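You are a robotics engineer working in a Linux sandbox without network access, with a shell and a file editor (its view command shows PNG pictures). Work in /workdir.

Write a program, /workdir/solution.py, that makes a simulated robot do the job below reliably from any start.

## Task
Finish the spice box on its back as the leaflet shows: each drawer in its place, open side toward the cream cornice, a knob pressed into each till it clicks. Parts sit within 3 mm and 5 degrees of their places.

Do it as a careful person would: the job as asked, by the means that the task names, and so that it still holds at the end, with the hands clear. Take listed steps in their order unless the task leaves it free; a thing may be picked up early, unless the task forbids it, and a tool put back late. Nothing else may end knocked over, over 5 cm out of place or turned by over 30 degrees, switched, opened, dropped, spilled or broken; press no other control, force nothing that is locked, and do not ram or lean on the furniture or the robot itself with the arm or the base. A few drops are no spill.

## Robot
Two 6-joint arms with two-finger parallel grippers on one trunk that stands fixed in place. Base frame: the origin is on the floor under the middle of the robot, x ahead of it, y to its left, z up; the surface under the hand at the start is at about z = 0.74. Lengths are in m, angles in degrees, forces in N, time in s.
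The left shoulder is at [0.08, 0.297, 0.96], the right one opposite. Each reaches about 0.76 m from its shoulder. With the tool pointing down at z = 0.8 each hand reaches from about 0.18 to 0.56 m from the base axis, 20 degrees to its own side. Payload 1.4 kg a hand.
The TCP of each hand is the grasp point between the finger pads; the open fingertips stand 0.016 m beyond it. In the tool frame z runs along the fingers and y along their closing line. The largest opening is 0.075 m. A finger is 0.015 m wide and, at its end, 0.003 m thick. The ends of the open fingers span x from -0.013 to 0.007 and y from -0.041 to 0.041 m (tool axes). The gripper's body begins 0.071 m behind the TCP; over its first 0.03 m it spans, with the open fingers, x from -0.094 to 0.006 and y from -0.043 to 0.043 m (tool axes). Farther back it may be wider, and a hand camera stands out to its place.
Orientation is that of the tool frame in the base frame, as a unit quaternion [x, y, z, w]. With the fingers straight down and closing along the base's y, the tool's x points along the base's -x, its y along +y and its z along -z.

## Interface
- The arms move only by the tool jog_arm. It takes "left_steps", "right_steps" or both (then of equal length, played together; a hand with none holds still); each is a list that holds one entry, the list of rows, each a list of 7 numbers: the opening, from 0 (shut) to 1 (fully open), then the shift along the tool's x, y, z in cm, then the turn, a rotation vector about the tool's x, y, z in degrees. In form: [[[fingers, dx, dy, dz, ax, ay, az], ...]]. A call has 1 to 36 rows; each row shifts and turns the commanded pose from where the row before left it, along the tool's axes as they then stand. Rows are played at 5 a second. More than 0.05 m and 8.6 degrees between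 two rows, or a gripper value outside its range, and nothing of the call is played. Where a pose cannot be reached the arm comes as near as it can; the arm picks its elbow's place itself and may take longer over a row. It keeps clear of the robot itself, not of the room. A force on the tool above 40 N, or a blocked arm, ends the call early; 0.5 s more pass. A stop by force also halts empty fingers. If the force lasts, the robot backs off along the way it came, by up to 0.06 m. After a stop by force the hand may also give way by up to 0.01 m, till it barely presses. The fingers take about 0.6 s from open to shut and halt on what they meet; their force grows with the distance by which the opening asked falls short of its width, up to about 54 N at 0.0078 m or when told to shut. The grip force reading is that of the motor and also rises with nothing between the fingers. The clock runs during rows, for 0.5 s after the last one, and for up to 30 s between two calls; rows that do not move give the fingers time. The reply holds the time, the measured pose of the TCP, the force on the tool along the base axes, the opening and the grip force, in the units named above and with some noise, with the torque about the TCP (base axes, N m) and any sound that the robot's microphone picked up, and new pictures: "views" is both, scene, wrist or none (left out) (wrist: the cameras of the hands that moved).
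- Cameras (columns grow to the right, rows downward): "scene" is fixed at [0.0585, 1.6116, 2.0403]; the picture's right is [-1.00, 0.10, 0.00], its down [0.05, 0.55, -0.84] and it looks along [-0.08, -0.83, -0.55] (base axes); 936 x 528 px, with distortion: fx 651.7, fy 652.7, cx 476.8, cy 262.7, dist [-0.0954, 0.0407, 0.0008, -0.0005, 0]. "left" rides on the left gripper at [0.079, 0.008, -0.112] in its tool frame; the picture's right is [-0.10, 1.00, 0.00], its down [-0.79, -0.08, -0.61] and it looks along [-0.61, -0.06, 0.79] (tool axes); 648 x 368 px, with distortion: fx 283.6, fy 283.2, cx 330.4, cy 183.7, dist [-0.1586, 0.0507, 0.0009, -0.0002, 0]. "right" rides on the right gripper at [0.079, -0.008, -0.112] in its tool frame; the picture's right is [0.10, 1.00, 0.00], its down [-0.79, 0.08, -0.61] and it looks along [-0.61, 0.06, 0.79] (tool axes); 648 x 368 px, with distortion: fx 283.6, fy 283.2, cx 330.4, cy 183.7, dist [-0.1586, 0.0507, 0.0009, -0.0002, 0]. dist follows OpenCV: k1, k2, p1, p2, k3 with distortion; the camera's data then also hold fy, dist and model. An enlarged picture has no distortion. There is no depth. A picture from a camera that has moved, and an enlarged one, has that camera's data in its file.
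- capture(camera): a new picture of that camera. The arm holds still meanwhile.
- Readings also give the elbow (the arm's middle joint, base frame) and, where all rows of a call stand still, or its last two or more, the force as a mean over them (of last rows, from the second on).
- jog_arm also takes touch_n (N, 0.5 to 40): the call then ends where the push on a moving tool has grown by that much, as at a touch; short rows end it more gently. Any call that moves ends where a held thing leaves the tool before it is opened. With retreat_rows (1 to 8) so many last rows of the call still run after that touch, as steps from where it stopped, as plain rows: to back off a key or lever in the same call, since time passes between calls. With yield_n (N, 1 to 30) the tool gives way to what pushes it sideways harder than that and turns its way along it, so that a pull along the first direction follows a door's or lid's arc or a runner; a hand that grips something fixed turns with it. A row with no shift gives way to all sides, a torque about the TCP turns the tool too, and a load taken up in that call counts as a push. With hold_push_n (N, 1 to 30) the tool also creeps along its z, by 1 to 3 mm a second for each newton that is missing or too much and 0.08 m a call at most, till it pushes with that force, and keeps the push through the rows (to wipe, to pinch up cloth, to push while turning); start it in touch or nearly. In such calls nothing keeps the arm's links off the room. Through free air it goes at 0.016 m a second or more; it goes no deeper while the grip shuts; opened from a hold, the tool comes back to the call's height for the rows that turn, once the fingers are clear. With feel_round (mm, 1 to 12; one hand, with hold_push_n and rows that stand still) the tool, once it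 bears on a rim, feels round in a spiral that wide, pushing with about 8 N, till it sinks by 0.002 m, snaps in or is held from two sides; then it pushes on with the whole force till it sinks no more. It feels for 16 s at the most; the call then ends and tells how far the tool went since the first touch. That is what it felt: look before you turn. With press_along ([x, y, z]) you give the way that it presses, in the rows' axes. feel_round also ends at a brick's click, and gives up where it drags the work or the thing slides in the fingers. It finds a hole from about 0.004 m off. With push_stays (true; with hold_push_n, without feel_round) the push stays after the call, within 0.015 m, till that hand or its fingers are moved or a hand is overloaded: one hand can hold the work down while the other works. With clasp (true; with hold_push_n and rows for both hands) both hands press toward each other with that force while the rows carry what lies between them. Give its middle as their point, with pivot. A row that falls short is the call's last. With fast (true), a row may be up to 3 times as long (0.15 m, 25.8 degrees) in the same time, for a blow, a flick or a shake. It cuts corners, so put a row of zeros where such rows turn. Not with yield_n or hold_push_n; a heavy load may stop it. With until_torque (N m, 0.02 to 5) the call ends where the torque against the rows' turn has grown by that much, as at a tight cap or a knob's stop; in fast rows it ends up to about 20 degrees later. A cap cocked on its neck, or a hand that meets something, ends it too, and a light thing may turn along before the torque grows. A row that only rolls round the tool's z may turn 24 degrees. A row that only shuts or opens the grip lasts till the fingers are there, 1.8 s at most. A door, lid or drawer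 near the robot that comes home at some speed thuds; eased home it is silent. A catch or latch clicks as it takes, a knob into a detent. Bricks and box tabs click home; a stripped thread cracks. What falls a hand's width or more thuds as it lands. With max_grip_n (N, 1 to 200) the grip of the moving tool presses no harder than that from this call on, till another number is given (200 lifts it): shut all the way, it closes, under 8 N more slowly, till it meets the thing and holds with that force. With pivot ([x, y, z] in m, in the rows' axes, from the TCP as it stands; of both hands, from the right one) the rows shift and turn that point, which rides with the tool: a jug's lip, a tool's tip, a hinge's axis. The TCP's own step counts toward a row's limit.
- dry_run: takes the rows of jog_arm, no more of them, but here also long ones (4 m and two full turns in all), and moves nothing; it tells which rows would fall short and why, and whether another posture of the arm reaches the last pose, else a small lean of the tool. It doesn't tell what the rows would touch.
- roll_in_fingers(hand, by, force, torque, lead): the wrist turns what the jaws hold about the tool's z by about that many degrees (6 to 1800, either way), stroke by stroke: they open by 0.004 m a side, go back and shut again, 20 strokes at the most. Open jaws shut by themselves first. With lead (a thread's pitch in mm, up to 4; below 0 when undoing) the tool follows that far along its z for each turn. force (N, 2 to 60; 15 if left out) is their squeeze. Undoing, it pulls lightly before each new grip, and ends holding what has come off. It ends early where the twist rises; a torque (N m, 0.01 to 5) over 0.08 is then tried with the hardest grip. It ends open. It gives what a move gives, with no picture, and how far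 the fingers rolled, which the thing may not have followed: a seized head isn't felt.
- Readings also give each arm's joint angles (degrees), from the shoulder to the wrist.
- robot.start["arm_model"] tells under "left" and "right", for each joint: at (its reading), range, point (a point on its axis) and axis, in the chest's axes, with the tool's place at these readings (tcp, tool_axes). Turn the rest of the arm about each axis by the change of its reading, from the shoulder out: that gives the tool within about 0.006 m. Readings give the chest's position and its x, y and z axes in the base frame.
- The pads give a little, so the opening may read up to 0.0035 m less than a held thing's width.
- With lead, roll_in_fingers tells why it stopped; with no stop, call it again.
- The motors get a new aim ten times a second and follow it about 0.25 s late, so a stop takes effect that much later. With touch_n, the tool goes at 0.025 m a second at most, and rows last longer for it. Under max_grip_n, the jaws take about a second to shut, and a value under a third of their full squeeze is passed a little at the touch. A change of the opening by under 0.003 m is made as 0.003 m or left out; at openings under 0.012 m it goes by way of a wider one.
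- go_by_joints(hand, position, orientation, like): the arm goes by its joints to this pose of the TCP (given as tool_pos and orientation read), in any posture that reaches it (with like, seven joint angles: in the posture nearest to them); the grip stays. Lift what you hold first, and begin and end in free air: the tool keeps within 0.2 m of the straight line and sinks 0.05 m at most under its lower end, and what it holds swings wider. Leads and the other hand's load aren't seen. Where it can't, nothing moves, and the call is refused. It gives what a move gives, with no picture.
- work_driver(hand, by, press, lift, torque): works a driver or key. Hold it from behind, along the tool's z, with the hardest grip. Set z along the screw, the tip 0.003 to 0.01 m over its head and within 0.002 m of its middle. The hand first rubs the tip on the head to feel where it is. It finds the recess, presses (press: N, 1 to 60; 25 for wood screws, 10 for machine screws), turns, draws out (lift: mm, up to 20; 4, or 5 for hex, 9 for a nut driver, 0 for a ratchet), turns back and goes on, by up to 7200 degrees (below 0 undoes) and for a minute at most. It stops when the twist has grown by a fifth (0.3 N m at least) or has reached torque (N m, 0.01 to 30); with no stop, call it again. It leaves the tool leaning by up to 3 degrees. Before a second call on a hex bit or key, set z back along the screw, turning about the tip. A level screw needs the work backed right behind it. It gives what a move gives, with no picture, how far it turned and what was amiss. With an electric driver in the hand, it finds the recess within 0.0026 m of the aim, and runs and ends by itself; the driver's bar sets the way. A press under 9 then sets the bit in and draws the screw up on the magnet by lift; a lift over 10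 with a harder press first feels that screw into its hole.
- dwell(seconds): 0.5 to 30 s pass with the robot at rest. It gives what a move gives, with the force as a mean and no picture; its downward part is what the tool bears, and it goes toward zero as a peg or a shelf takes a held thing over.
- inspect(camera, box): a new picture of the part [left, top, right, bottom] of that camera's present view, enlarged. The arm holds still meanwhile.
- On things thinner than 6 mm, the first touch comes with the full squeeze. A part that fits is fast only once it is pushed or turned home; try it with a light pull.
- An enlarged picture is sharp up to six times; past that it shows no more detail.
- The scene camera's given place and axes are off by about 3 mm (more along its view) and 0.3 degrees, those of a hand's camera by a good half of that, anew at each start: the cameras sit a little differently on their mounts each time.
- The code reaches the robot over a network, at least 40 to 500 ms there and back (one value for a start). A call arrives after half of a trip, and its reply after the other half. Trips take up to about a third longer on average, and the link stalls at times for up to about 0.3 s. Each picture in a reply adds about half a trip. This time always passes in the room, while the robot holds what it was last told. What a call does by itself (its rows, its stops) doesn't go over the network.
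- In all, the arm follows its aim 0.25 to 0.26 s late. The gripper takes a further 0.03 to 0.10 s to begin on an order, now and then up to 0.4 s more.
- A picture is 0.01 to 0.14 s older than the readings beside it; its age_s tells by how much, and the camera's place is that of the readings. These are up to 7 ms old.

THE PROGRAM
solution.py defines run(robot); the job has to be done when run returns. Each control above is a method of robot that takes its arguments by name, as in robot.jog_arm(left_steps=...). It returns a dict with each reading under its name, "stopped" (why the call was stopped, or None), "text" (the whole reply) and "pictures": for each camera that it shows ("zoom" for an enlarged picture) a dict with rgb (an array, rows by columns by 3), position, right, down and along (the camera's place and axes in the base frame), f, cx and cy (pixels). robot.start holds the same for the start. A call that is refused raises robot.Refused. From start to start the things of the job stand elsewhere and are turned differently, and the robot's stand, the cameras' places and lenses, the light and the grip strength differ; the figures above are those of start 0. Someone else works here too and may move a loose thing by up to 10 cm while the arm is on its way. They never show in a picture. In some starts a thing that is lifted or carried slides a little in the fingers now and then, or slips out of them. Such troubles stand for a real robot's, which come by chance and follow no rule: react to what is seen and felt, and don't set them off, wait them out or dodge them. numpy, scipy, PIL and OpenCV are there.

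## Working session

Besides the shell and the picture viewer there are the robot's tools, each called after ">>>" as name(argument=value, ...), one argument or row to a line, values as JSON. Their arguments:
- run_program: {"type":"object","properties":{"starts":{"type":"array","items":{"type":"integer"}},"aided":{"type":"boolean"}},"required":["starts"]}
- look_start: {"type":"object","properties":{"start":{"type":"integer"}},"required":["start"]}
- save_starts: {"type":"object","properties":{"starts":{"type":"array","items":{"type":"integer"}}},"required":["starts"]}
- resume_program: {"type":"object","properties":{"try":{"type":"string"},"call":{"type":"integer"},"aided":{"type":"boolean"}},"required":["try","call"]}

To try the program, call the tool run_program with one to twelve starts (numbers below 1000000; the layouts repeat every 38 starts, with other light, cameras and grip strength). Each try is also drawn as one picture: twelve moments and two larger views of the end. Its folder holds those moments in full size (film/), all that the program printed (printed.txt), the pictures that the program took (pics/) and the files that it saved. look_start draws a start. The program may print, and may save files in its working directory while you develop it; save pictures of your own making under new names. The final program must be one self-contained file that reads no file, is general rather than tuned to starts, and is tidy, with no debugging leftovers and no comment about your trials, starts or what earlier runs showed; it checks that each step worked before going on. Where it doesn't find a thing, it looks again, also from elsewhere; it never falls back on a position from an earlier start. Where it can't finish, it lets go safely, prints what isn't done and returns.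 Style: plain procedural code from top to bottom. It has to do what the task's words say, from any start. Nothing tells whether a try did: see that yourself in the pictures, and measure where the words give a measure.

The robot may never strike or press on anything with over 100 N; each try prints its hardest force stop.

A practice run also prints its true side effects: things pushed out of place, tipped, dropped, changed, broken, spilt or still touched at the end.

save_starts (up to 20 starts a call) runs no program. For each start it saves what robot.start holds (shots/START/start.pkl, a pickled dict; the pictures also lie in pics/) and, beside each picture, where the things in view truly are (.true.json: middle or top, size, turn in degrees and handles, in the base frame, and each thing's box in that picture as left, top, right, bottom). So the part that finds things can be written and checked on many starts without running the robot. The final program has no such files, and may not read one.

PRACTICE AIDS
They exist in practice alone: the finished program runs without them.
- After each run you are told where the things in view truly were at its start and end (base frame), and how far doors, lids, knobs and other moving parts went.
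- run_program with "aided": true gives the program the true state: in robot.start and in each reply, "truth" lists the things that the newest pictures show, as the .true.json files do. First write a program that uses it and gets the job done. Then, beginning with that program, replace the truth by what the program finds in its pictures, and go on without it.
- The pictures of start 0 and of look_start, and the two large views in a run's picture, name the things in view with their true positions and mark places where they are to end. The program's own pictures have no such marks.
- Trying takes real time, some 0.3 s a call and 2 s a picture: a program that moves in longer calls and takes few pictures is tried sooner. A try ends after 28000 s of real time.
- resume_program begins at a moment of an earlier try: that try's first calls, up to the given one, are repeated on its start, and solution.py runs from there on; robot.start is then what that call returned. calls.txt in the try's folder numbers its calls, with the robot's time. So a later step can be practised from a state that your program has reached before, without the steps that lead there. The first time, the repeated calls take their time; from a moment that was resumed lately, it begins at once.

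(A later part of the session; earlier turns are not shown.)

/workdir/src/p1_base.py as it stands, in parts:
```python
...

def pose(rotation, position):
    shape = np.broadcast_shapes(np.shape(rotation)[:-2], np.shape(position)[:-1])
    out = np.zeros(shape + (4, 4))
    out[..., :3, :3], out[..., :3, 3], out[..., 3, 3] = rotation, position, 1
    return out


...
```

View /workdir/runs/033_start31/film.png

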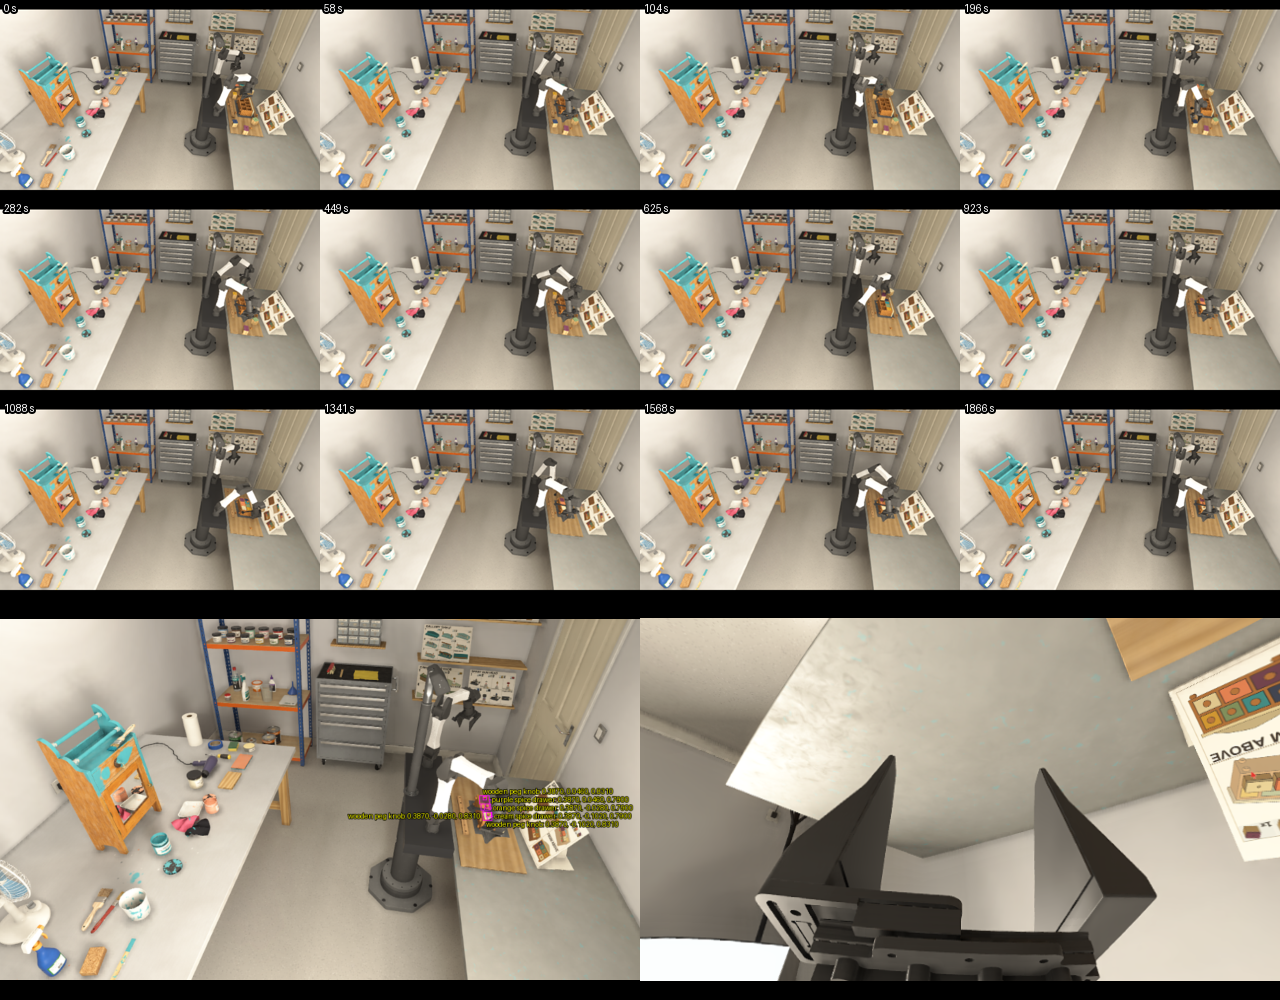

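```bash
cd /workdir; cat > dev/last.py <<'E'
import sys,glob,cv2,numpy as np
ims=[]
for a in sys.argv[1:]:
    run,kind,k=a.split(':')
    fs=sorted(glob.glob(f'/workdir/runs/{run}/pics/*.png'),key=lambda f:int(f.split('/')[-1].split('_')[0]))
    if kind=='w': f=[f for f in fs if 'zoom' not in f and 'scene' not in f][-int(k)]
    elif kind=='z': f=[f for f in fs if 'zoom' in f][-int(k)]
    else: f=[f for f in fs if int(f.split('/')[-1].split('_')[0])==int(k)][0]
    im=cv2.resize(cv2.imread(f),(648,368)); cv2.putText(im,run+' '+f.split('/')[-1],(4,14),0,0.5,(0,255,255),1); ims.append(im)
while len(ims)%2: ims.append(0*ims[0])
cv2.imwrite('/workdir/v/a.png',np.vstack([np.hstack(ims[k:k+2]) for k in range(0,len(ims),2)]))
E
python3 dev/last.py 033_start29:w:1 033_start29:z:1 033_start31:w:1 033_start31:z:1 033_start31:w:2 033_start31:w:3; ls runs/033_start31/pics | grep png | sort -n | head -120 | tr '\n' ' '
```

```text
000_left.png 000_right.png 000_scene.png 007_left.png 010_left.png 013_left.png 015_left.png 018_left.png 020_left.png 023_left.png 025_left.png 028_left.png 030_left.png 033_left.png 035_left.png 038_left.png 040_left.png 043_left.png 045_left.png 048_left.png 053_right.png 056_right.png 059_right.png 061_right.png 064_right.png 067_right.png 069_right.png 072_right.png 074_right.png 077_right.png 079_right.png 082_right.png 084_right.png 087_right.png 089_right.png 091_right.png 095_zoom.png 096_right.png 107_right.png 109_right.png 111_right.png 112_zoom.png 127_right.png 128_zoom.png 130_zoom.png 135_zoom.png 137_zoom.png 140_zoom.png 142_zoom.png 143_left.png 158_zoom.png 165_zoom.png 167_zoom.png 170_zoom.png 171_left.png 186_zoom.png 192_zoom.png 194_zoom.png 196_left.png 207_left.png 208_zoom.png 221_left.png 222_zoom.png 226_zoom.png 227_right.png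 239_right.png 240_zoom.png 255_right.png 256_zoom.png 258_zoom.png 259_right.png 271_right.png 272_zoom.png 285_right.png 286_zoom.png 289_zoom.png 291_zoom.png 292_right.png 302_right.png 304_zoom.png 319_right.png 320_zoom.png 322_zoom.png 328_zoom.png 329_left.png 345_left.png 346_zoom.png 360_left.png 361_zoom.png 364_left.png 377_left.png 378_zoom.png 381_left.png 390_left.png 391_zoom.png 393_zoom.png 395_zoom.png 396_left.png 405_left.png 407_left.png 409_left.png 410_zoom.png 421_left.png 423_left.png 425_left.png 426_zoom.png 438_left.png 439_zoom.png 444_zoom.png 458_zoom.png 464_zoom.png 466_zoom.png 474_right.png 475_zoom.png 478_zoom.png 487_zoom.png 490_right.png 497_zoom.png 499_zoom.png 510_right.png 
```

View /workdir/v/a.png

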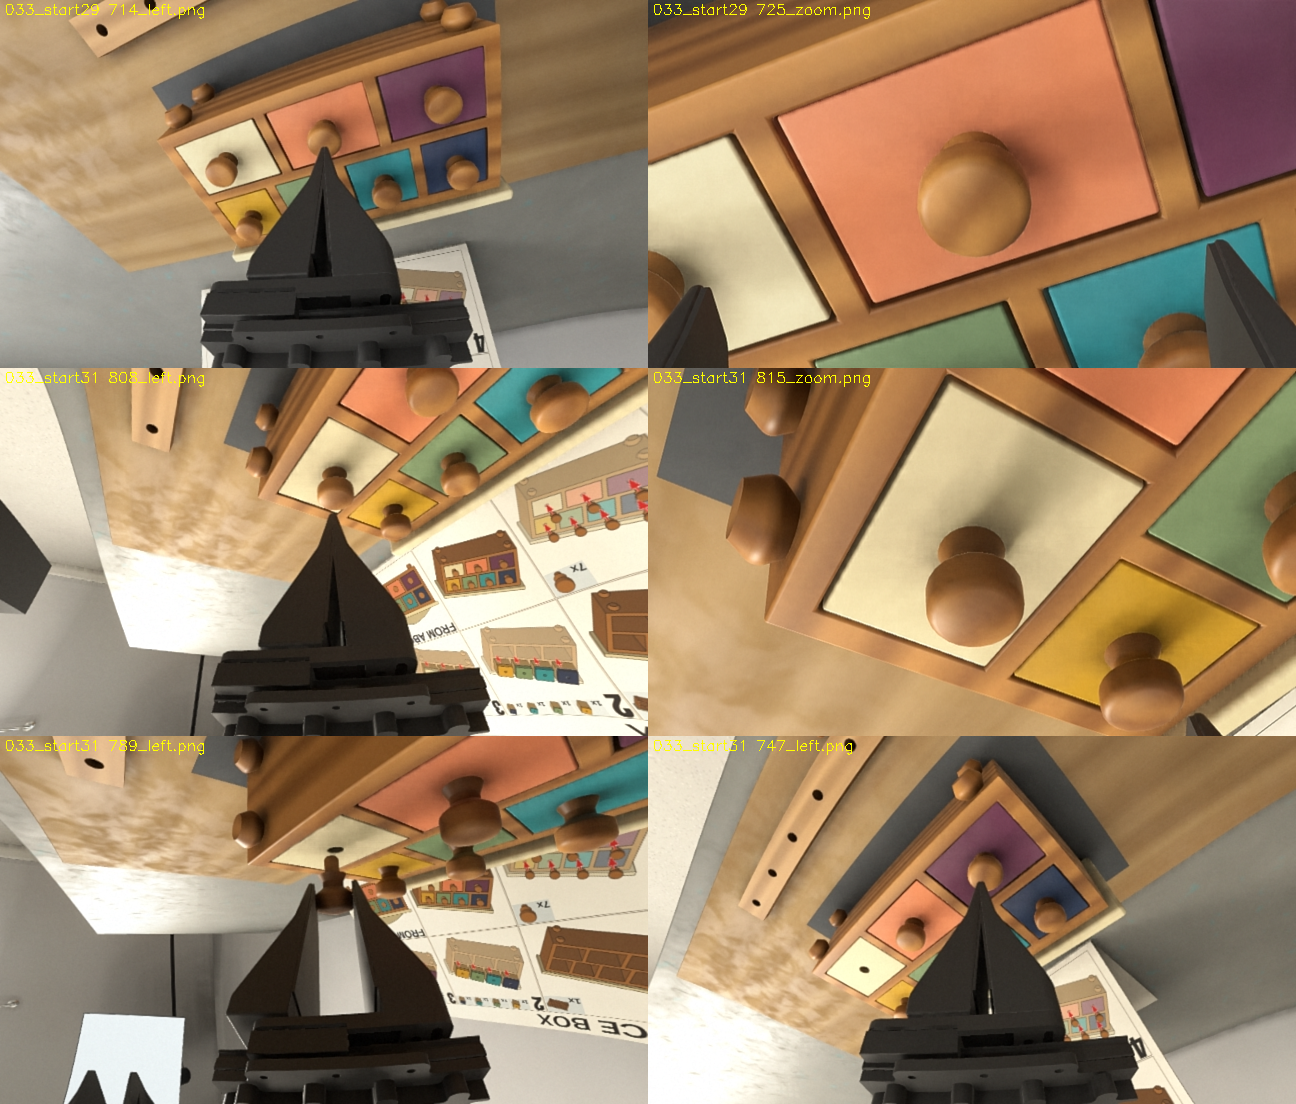

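```bash
cd /workdir; cmp solution.py final_032.py && echo same; ls; cat dev/last.py; ls tries 2>/dev/null | tail -20
```

```text
same
b.sh
build.py
dev
final_032.py
grid.py
mont.py
pics
runs
shots
solution.py
src
src_023
src_025
src_026
src_027
src_028
src_029
src_030
src_032
start0
v
import sys,glob,cv2,numpy as np
ims=[]
for a in sys.argv[1:]:
    run,kind,k=a.split(':')
    fs=sorted(glob.glob(f'/workdir/runs/{run}/pics/*.png'),key=lambda f:int(f.split('/')[-1].split('_')[0]))
    if kind=='w': f=[f for f in fs if 'zoom' not in f and 'scene' not in f][-int(k)]
    elif kind=='z': f=[f for f in fs if 'zoom' in f][-int(k)]
    else: f=[f for f in fs if int(f.split('/')[-1].split('_')[0])==int(k)][0]
    im=cv2.resize(cv2.imread(f),(648,368)); cv2.putText(im,run+' '+f.split('/')[-1],(4,14),0,0.5,(0,255,255),1); ims.append(im)
while len(ims)%2: ims.append(0*ims[0])
cv2.imwrite('/workdir/v/a.png',np.vstack([np.hstack(ims[k:k+2]) for k in range(0,len(ims),2)]))
```

>>> run_program(
  starts=[32,33,34,35,36,37],
)

```text
start 32: the program ran to its end; ended at 2240 s after 809 calls; force stops 0; side effects: none; picture: runs/034_start32/film.png
truly, at the start (base frame, m): blue spice drawer middle [0.468, -0.449, 0.784], turned 164.0 degrees; teal spice drawer middle [0.419, 0.158, 0.784], turned 115.0 degrees; green spice drawer middle [0.355, -0.414, 0.784], turned 85.0 degrees; yellow spice drawer middle [0.551, 0.318, 0.784], turned -95.0 degrees; purple spice drawer middle [0.468, -0.319, 0.784], turned 145.0 degrees; orange spice drawer middle [0.543, 0.114, 0.784], turned 88.0 degrees; cream spice drawer middle [0.383, 0.297, 0.784], turned 105.0 degrees; wooden peg knob middle [0.618, 0.169, 0.749], turned -6.0 degrees; wooden peg knob middle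 [0.378, 0.227, 0.758], turned 144.0 degrees; wooden peg knob middle [0.311, 0.152, 0.758], turned -172.0 degrees; wooden peg knob middle [0.357, -0.056, 0.758], turned 36.0 degrees; wooden peg knob middle [0.281, 0.013, 0.758], turned 94.0 degrees; wooden peg knob middle [0.532, -0.411, 0.758], turned -27.0 degrees; wooden peg knob middle [0.353, 0.044, 0.758], turned 84.0 degrees; spice box middle [0.478, -0.078, 0.791], turned -90.0 degrees; spice box work board middle [0.435, -0.078, 0.75], turned -90.0 degrees
truly, at the end (base frame, m): blue spice drawer middle [0.492, 0.005, 0.79], turned -90.0 degrees; teal spice drawer middle [0.492, -0.05, 0.79], turned -90.0 degrees; green spice drawer middle [0.492, -0.105, 0.79], turned -90.0 degrees; yellow spice drawer middle [0.492, -0.16, 0.79], turned -90.0 degrees; purple spice drawer middle [0.437, -0.005, 0.79], turned -90.0 degrees; orange spice drawer middle [0.437, -0.078, 0.79], turned -90.0 degrees; cream spice drawer middle [0.437, -0.151, 0.79], turned -90.0 degrees; wooden peg knob middle [0.492, -0.05, 0.831], turned 29.0 degrees; wooden peg knob middle [0.492, 0.005, 0.831], turned 154.0 degrees; wooden peg knob middle [0.437, -0.005, 0.831], turned 136.0 degrees; wooden peg knob middle [0.437, -0.151, 0.831], turned -67.0 degrees; wooden peg knob middle [0.437, -0.078, 0.831], turned 141.0 degrees; wooden peg knob middle [0.492, -0.16, 0.831], turned -103.0 degrees; wooden peg knob middle [0.492, -0.105, 0.831], turned 165.0 degrees

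start 33: the program ran to its end; ended at 1633 s after 659 calls; force stops 0; side effects: none; picture: runs/034_start33/film.png
truly, at the start (base frame, m): blue spice drawer middle [0.528, -0.209, 0.784], turned -138.0 degrees; teal spice drawer middle [0.4, 0.252, 0.784], turned -18.0 degrees; green spice drawer middle [0.306, -0.37, 0.784], turned -99.0 degrees; yellow spice drawer middle [0.481, 0.321, 0.784], turned 14.0 degrees; purple spice drawer middle [0.345, -0.153, 0.784], turned 176.0 degrees; orange spice drawer middle [0.252, 0.237, 0.784], turned -6.0 degrees; cream spice drawer middle [0.495, 0.234, 0.784], turned 103.0 degrees; wooden peg knob middle [0.281, 0.305, 0.758], turned 61.0 degrees; wooden peg knob middle [0.32, 0.189, 0.758], turned 19.0 degrees; wooden peg knob middle [0.27, -0.128, 0.766], turned -91.0 degrees; wooden peg knob middle [0.306, -0.274, 0.758], turned 84.0 degrees; wooden peg knob middle [0.258, -0.331, 0.758], turned -38.0 degrees; wooden peg knob middle [0.337, -0.318, 0.758], turned -148.0 degrees; wooden peg knob middle [0.46, -0.127, 0.758], turned -32.0 degrees; spice box middle [0.428, 0.022, 0.791], turned -90.0 degrees; spice box work board middle [0.385, 0.022, 0.75], turned -90.0 degrees
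truly, at the end (base frame, m): blue spice drawer middle [0.441, 0.104, 0.79], turned -90.0 degrees; teal spice drawer middle [0.441, 0.05, 0.79], turned -90.0 degrees; green spice drawer middle [0.441, -0.006, 0.79], turned -90.0 degrees; yellow spice drawer middle [0.442, -0.061, 0.79], turned -90.0 degrees; purple spice drawer middle [0.386, 0.096, 0.79], turned -89.0 degrees; orange spice drawer middle [0.386, 0.021, 0.79], turned -90.0 degrees; cream spice drawer middle [0.387, -0.051, 0.79], turned -90.0 degrees; wooden peg knob middle [0.387, -0.051, 0.831], turned 143.0 degrees; wooden peg knob middle [0.442, -0.061, 0.831], turned -121.0 degrees; wooden peg knob middle [0.27, -0.128, 0.766], turned -91.0 degrees; wooden peg knob middle [0.441, 0.05, 0.831], turned -147.0 degrees; wooden peg knob middle [0.441, -0.006, 0.831], turned -142.0 degrees; wooden peg knob middle [0.441, 0.104, 0.831], turned -140.0 degrees
Not done: the purple drawer has no knob.

start 34: the program ran to its end; ended at 2204 s after 847 calls; force stops 0; side effects: none; picture: runs/034_start34/film.png
truly, at the start (base frame, m): blue spice drawer middle [0.526, -0.466, 0.784], turned 14.0 degrees; teal spice drawer middle [0.566, 0.264, 0.784], turned 68.0 degrees; green spice drawer middle [0.631, -0.354, 0.784], turned 63.0 degrees; yellow spice drawer middle [0.341, 0.162, 0.784], turned 77.0 degrees; purple spice drawer middle [0.362, -0.484, 0.784], turned 156.0 degrees; orange spice drawer middle [0.419, 0.096, 0.784], turned -84.0 degrees; cream spice drawer middle [0.643, 0.18, 0.784], turned 142.0 degrees; wooden peg knob middle [0.516, 0.117, 0.758], turned 165.0 degrees; wooden peg knob middle [0.372, 0.264, 0.758], turned 98.0 degrees; wooden peg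 knob middle [0.478, 0.033, 0.758], turned 55.0 degrees; wooden peg knob middle [0.306, -0.091, 0.749], turned -168.0 degrees; wooden peg knob middle [0.336, 0.084, 0.758], turned 71.0 degrees; wooden peg knob middle [0.332, -0.276, 0.758], turned 157.0 degrees; spice box work board middle [0.485, -0.128, 0.75], turned -90.0 degrees; spice box middle [0.528, -0.128, 0.791], turned -90.0 degrees
truly, at the end (base frame, m): blue spice drawer middle [0.542, -0.045, 0.79], turned -90.0 degrees; teal spice drawer middle [0.542, -0.1, 0.79], turned -90.0 degrees; green spice drawer middle [0.542, -0.155, 0.79], turned -90.0 degrees; yellow spice drawer middle [0.542, -0.21, 0.79], turned -90.0 degrees; purple spice drawer middle [0.488, -0.055, 0.79], turned -90.0 degrees; orange spice drawer middle [0.487, -0.127, 0.79], turned -90.0 degrees; cream spice drawer middle [0.487, -0.201, 0.79], turned -90.0 degrees; wooden peg knob middle [0.542, -0.1, 0.831], turned 162.0 degrees; wooden peg knob middle [0.488, -0.055, 0.831], turned 135.0 degrees; wooden peg knob middle [0.542, -0.155, 0.831], turned 148.0 degrees; wooden peg knob middle [0.487, -0.201, 0.831], turned 79.0 degrees; wooden peg knob middle [0.487, -0.127, 0.831], turned 141.0 degrees; wooden peg knob middle [0.542, -0.045, 0.831], turned 136.0 degrees; wooden peg knob middle [0.542, -0.21, 0.831], turned -177.0 degrees

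start 35: the program ran to its end; ended at 2103 s after 761 calls; force stops 0; side effects: none; picture: runs/034_start35/film.png
truly, at the start (base frame, m): blue spice drawer middle [0.533, -0.414, 0.784], turned 15.0 degrees; teal spice drawer middle [0.396, 0.151, 0.784], turned 145.0 degrees; green spice drawer middle [0.448, -0.413, 0.784], turned -130.0 degrees; yellow spice drawer middle [0.627, 0.181, 0.784], turned -62.0 degrees; purple spice drawer middle [0.473, -0.303, 0.784], turned 100.0 degrees; orange spice drawer middle [0.648, 0.075, 0.784], turned -125.0 degrees; cream spice drawer middle [0.449, 0.305, 0.78], turned -112.0 degrees; wooden peg knob middle [0.339, 0.079, 0.758], turned 82.0 degrees; wooden peg knob middle [0.449, 0.227, 0.758], turned -179.0 degrees; wooden peg knob middle [0.35, -0.445, 0.758], turned -102.0 degrees; wooden peg knob middle [0.406, -0.339, 0.758], turned -74.0 degrees; wooden peg knob middle [0.484, 0.072, 0.758], turned -130.0 degrees; wooden peg knob middle [0.322, -0.133, 0.758], turned 123.0 degrees; spice box work board middle [0.485, -0.128, 0.75], turned -90.0 degrees; spice box middle [0.528, -0.128, 0.791], turned -90.0 degrees
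truly, at the end (base frame, m): blue spice drawer middle [0.542, -0.045, 0.79], turned -90.0 degrees; teal spice drawer middle [0.542, -0.1, 0.79], turned -90.0 degrees; green spice drawer middle [0.543, -0.155, 0.79], turned -90.0 degrees; yellow spice drawer middle [0.542, -0.21, 0.79], turned -90.0 degrees; purple spice drawer middle [0.487, -0.055, 0.79], turned -90.0 degrees; orange spice drawer middle [0.487, -0.127, 0.79], turned -90.0 degrees; cream spice drawer middle [0.487, -0.2, 0.79], turned -90.0 degrees; wooden peg knob middle [0.487, -0.127, 0.831], turned 143.0 degrees; wooden peg knob middle [0.543, -0.155, 0.831], turned 147.0 degrees; wooden peg knob middle [0.542, -0.045, 0.831], turned 158.0 degrees; wooden peg knob middle [0.487, -0.2, 0.831], turned -91.0 degrees; wooden peg knob middle [0.542, -0.21, 0.831], turned -104.0 degrees; wooden peg knob middle [0.542, -0.1, 0.831], turned 146.0 degrees; wooden peg knob middle [0.487, -0.055, 0.831], turned -146.0 degrees

start 36: the program ran to its end; ended at 1853 s after 701 calls; force stops 0; side effects: none; picture: runs/034_start36/film.png
truly, at the start (base frame, m): blue spice drawer middle [0.616, -0.315, 0.784], turned -50.0 degrees; teal spice drawer middle [0.615, 0.23, 0.784], turned -119.0 degrees; green spice drawer middle [0.501, -0.413, 0.784], turned 50.0 degrees; yellow spice drawer middle [0.637, 0.127, 0.784], turned -147.0 degrees; purple spice drawer middle [0.467, -0.268, 0.784], turned 163.0 degrees; orange spice drawer middle [0.453, 0.136, 0.784], turned 47.0 degrees; cream spice drawer middle [0.388, 0.319, 0.784], turned -116.0 degrees; wooden peg knob middle [0.5, 0.235, 0.758], turned -28.0 degrees; wooden peg knob middle [0.368, 0.124, 0.758], turned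 -64.0 degrees; wooden peg knob middle [0.331, 0.032, 0.758], turned 62.0 degrees; wooden peg knob middle [0.543, -0.297, 0.758], turned 19.0 degrees; wooden peg knob middle [0.446, -0.331, 0.758], turned -110.0 degrees; wooden peg knob middle [0.38, -0.256, 0.758], turned -26.0 degrees
truly, at the end (base frame, m): teal spice drawer middle [0.542, -0.051, 0.79], turned -90.0 degrees; green spice drawer middle [0.542, -0.105, 0.79], turned -90.0 degrees; yellow spice drawer middle [0.542, -0.16, 0.79], turned -90.0 degrees; orange spice drawer middle [0.487, -0.078, 0.79], turned -90.0 degrees; cream spice drawer middle [0.487, -0.151, 0.79], turned -90.0 degrees; wooden peg knob middle [0.487, -0.078, 0.831], turned -174.0 degrees; wooden peg knob middle [0.487, -0.151, 0.831], turned 144.0 degrees; wooden peg knob middle [0.542, -0.051, 0.831], turned -167.0 degrees; wooden peg knob middle [0.542, -0.105, 0.831], turned -165.0 degrees; wooden peg knob middle [0.542, -0.16, 0.831], turned -158.0 degrees

start 37: the program ran to its end; ended at 1915 s after 693 calls; force stops 0; side effects: none; picture: runs/034_start37/film.png
truly, at the start (base frame, m): blue spice drawer middle [0.497, -0.335, 0.784], turned -8.0 degrees; teal spice drawer middle [0.306, 0.166, 0.784], turned 51.0 degrees; green spice drawer middle [0.372, -0.455, 0.784], turned 161.0 degrees; yellow spice drawer middle [0.458, 0.062, 0.784], turned 151.0 degrees; purple spice drawer middle [0.224, -0.512, 0.784], turned 70.0 degrees; orange spice drawer middle [0.472, 0.146, 0.784], turned -131.0 degrees; cream spice drawer middle [0.31, 0.305, 0.78], turned 42.0 degrees; wooden peg knob middle [0.363, 0.106, 0.758], turned -147.0 degrees; wooden peg knob middle [0.336, -0.282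, 0.758], turned -163.0 degrees; wooden peg knob middle [0.405, 0.062, 0.758], turned 42.0 degrees; wooden peg knob middle [0.345, 0.039, 0.758], turned 120.0 degrees; wooden peg knob middle [0.295, -0.406, 0.758], turned -62.0 degrees; spice box middle [0.378, -0.128, 0.791], turned -90.0 degrees; spice box work board middle [0.335, -0.128, 0.75], turned -90.0 degrees; spice box leaflet middle [0.693, -0.222, 0.873], turned -93.0 degrees
truly, at the end (base frame, m): blue spice drawer middle [0.391, -0.045, 0.79], turned -90.0 degrees; teal spice drawer middle [0.391, -0.101, 0.79], turned -90.0 degrees; green spice drawer middle [0.391, -0.156, 0.79], turned -90.0 degrees; yellow spice drawer middle [0.391, -0.21, 0.79], turned -90.0 degrees; purple spice drawer middle [0.336, -0.055, 0.79], turned -90.0 degrees; orange spice drawer middle [0.336, -0.129, 0.79], turned -90.0 degrees; cream spice drawer middle [0.336, -0.201, 0.79], turned -90.0 degrees; wooden peg knob middle [0.336, -0.201, 0.831], turned 113.0 degrees; wooden peg knob middle [0.391, -0.101, 0.831], turned 123.0 degrees; wooden peg knob middle [0.391, -0.156, 0.831], turned -160.0 degrees; wooden peg knob middle [0.391, -0.21, 0.831], turned -105.0 degrees; wooden peg knob middle [0.391, -0.045, 0.831], turned 142.0 degrees; wooden peg knob middle [0.336, -0.129, 0.831], turned -133.0 degrees; wooden peg knob middle [0.336, -0.055, 0.831], turned -137.0 degrees
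```

```bash
cd /workdir; cat runs/034_start33/printed.txt; ls runs/034_start33/pics | head -30; ls runs/034_start33/pics | wc -l; tail -60 runs/034_start33/calls.txt | cut -c1-150
```

```text
Not done: the purple drawer has no knob.
000_left.json
000_left.png
000_right.json
000_right.png
000_scene.json
000_scene.png
007_left.json
007_left.png
010_left.json
010_left.png
012_left.json
012_left.png
015_left.json
015_left.png
017_left.json
017_left.png
020_left.json
020_left.png
022_left.json
022_left.png
025_left.json
025_left.png
028_left.json
028_left.png
030_left.json
030_left.png
033_left.json
033_left.png
035_left.json
035_left.png
302
600 1488.8 s inspect
601 1500.0 s jog_arm
602 1501.0 s go_by_joints
603 1504.5 s jog_arm
604 1504.7 s inspect
605 1506.5 s jog_arm
606 1508.3 s jog_arm
607 1510.8 s jog_arm
608 1512.3 s jog_arm
609 1514.5 s jog_arm
610 1518.5 s jog_arm
611 1518.7 s inspect
612 1520.5 s jog_arm
613 1522.3 s jog_arm
614 1523.8 s jog_arm
615 1525.8 s jog_arm
616 1527.3 s jog_arm
617 1527.5 s inspect
618 1536.7 s jog_arm
619 1536.9 s inspect
620 1538.8 s jog_arm
621 1541.9 s jog_arm
622 1544.0 s jog_arm
623 1549.8 s jog_arm
624 1551.3 s jog_arm
625 1553.5 s jog_arm
626 1561.0 s jog_arm
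627 1561.2 s capture
628 1561.7 s inspect
629 1563.0 s jog_arm
630 1564.2 s jog_arm
631 1565.3 s jog_arm
632 1571.0 s jog_arm
633 1571.2 s inspect
634 1577.2 s jog_arm
635 1579.7 s jog_arm
636 1581.6 s jog_arm
637 1583.0 s jog_arm
638 1584.5 s jog_arm
639 1586.9 s jog_arm
640 1588.4 s jog_arm
641 1592.9 s jog_arm
642 1593.2 s inspect
643 1595.0 s jog_arm
644 1597.7 s jog_arm
645 1597.9 s capture
646 1599.6 s jog_arm
647 1600.7 s jog_arm
648 1606.4 s jog_arm
649 1608.5 s jog_arm
650 1612.3 s jog_arm
651 1614.4 s jog_arm
652 1617.0 s jog_arm
653 1618.5 s jog_arm
654 1618.7 s inspect
655 1622.7 s jog_arm
656 1622.9 s inspect
657 1627.5 s jog_arm
658 1627.7 s inspect
659 1633.4 s jog_arm
```

View /workdir/runs/034_start33/film.png

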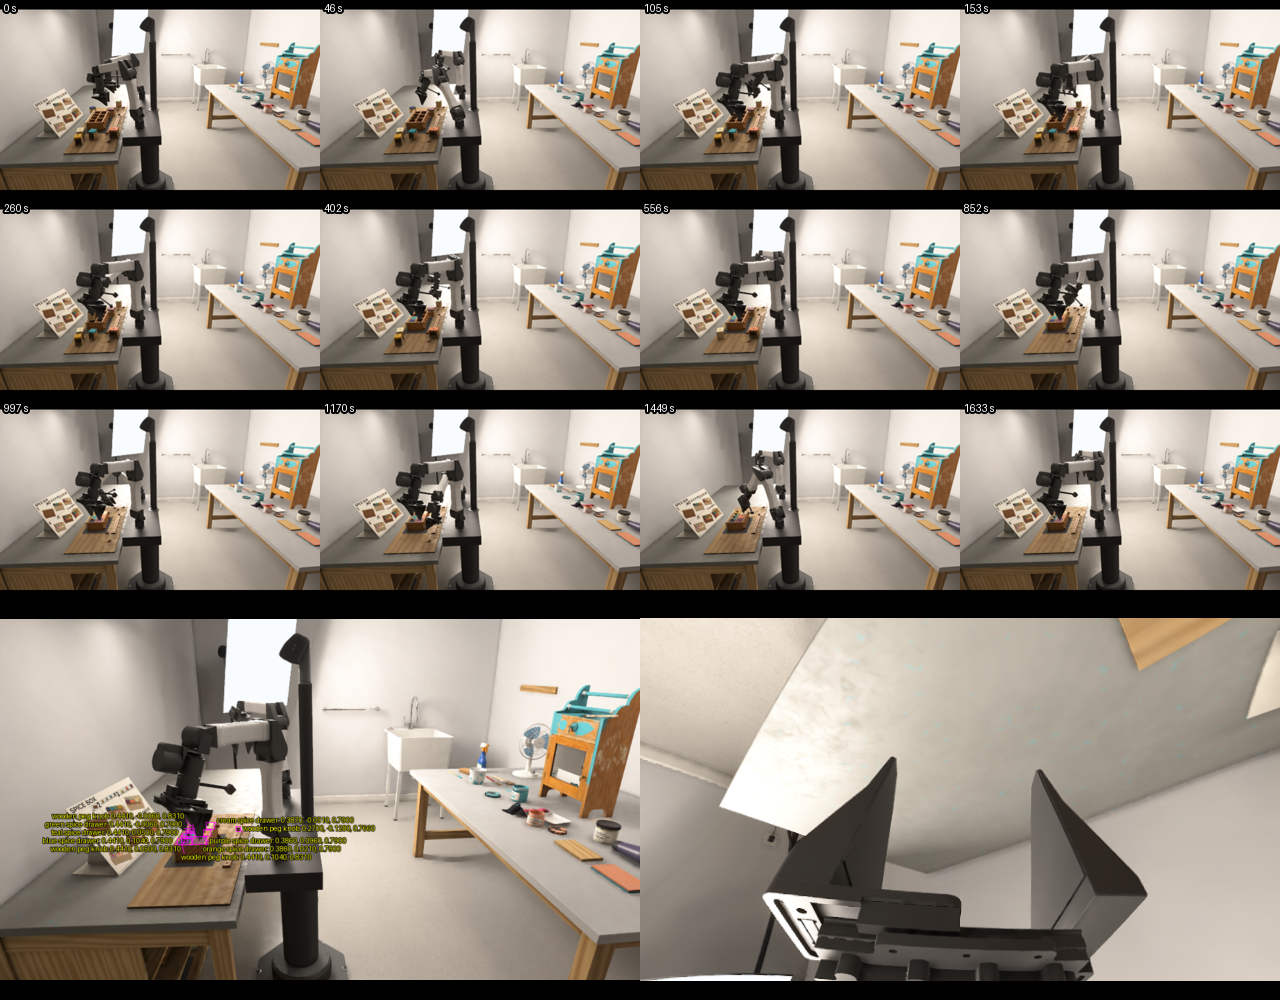

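View /workdir/runs/034_start36/film.png

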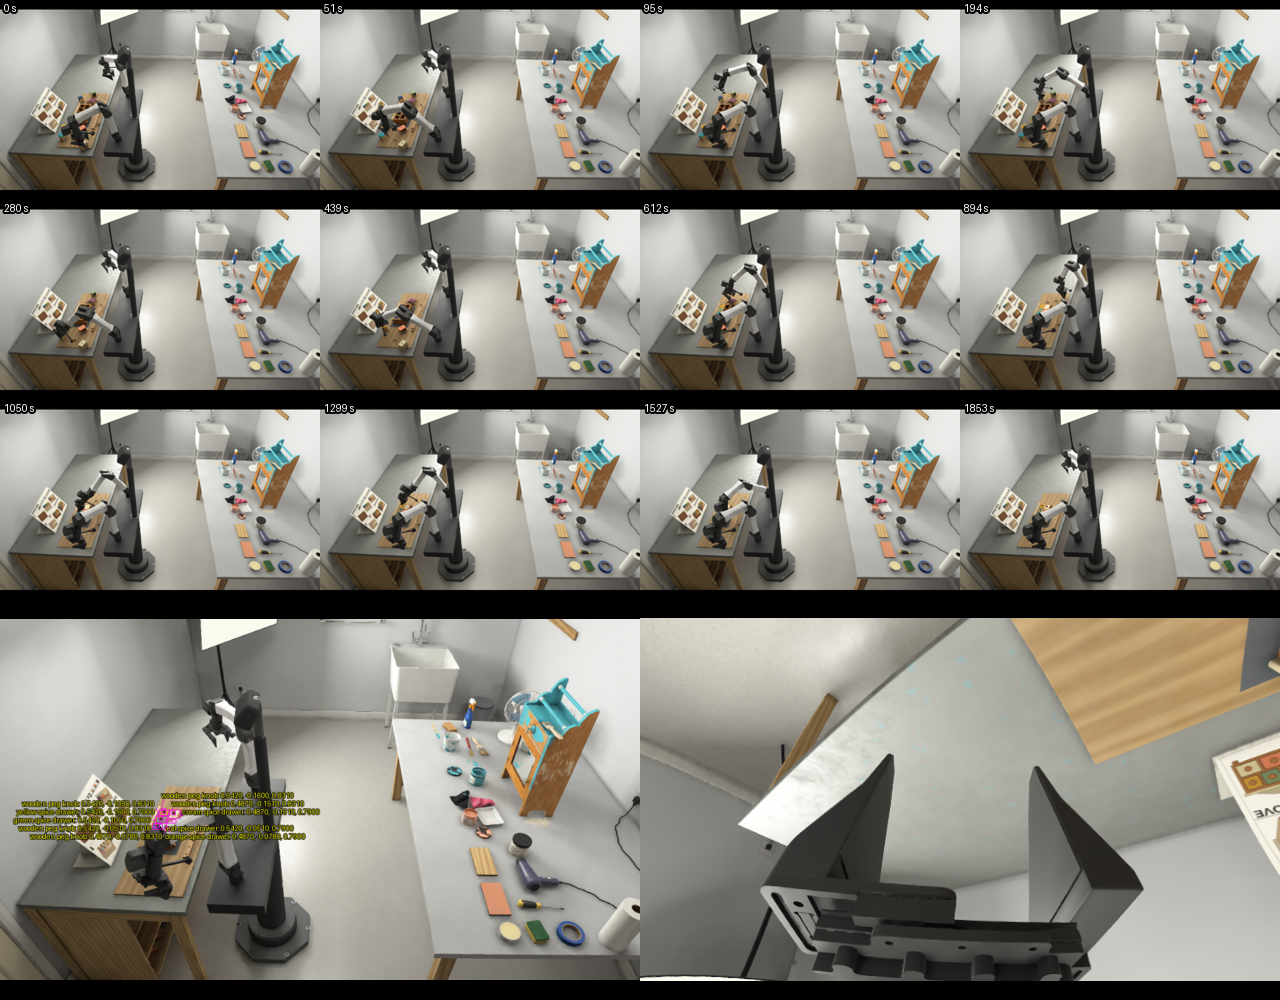

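```bash
cd /workdir; cat > dev/where.py <<'E'
import sys,glob,json,cv2,numpy as np
run=sys.argv[1]; p=np.array(eval(sys.argv[2])); lo=int(sys.argv[3]); hi=int(sys.argv[4]); n=int(sys.argv[5]) if len(sys.argv)>5 else 12
half=float(sys.argv[6]) if len(sys.argv)>6 else 0.05
fs=sorted(glob.glob(f'/workdir/runs/{run}/pics/*.png'),key=lambda f:int(f.split('/')[-1].split('_')[0]))
ims=[]
for f in fs:
    k=int(f.split('/')[-1].split('_')[0])
    if k<lo or k>hi: continue
    c=json.load(open(f[:-4]+'.json'))
    if 'position' not in c: continue
    d=p-np.array(c['position']); z=d@c['along']
    if z<=0.02: continue
    x,y=d@c['right']/z,d@c['down']/z
    if 'dist' in c and c['dist']:
        r2=x*x+y*y
        if r2>2.5: continue
        s=1+c['dist'][0]*r2+c['dist'][1]*r2*r2; x*=s;y*=s
    fx=c.get('f',c.get('fx'))
    u,v=fx*x+c['cx'],fx*y+c['cy']
    im=cv2.imread(f); H,W=im.shape[:2]
    if not(10<u<W-10 and 10<v<H-10): continue
    r=fx*half/z
    M=np.array([[160/r,0,160-160*u/r],[0,160/r,160-160*v/r]])
    o=cv2.warpAffine(im,M,(320,320),flags=cv2.INTER_CUBIC)
    cv2.putText(o,f.split('/')[-1][:-4]+' %.2f'%z,(4,14),0,0.5,(0,255,255),1); ims.append(o)
print(len(ims))
ims=ims[-n:]
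while len(ims)%4: ims.append(0*ims[0])
cv2.imwrite('/workdir/v/'+(sys.argv[7] if len(sys.argv)>7 else 'a')+'.png',np.vstack([np.hstack(ims[k:k+4]) for k in range(0,len(ims),4)]))
E
cat runs/034_start33/pics/007_left.json | head -c 700; echo; python3 dev/where.py 034_start33 "[0.27,-0.128,0.766]" 0 1000 16 0.07 a;  python3 dev/where.py 034_start36 "[0.515,0.0,0.82]" 0 1000 12 0.09 b
```

```text
{"position": [0.2657, 0.2039, 1.0966], "right": [0.6521, 0.7576, 0.027], "down": [0.4929, -0.4509, 0.7441], "along": [0.5759, -0.472, -0.6675], "f": 283.6, "cx": 330.4, "cy": 183.7, "fy": 283.2, "dist": [-0.1586, 0.0507, 0.0009, -0.0002, 0], "model": "radial", "age_s": 0.024}
37
68
```

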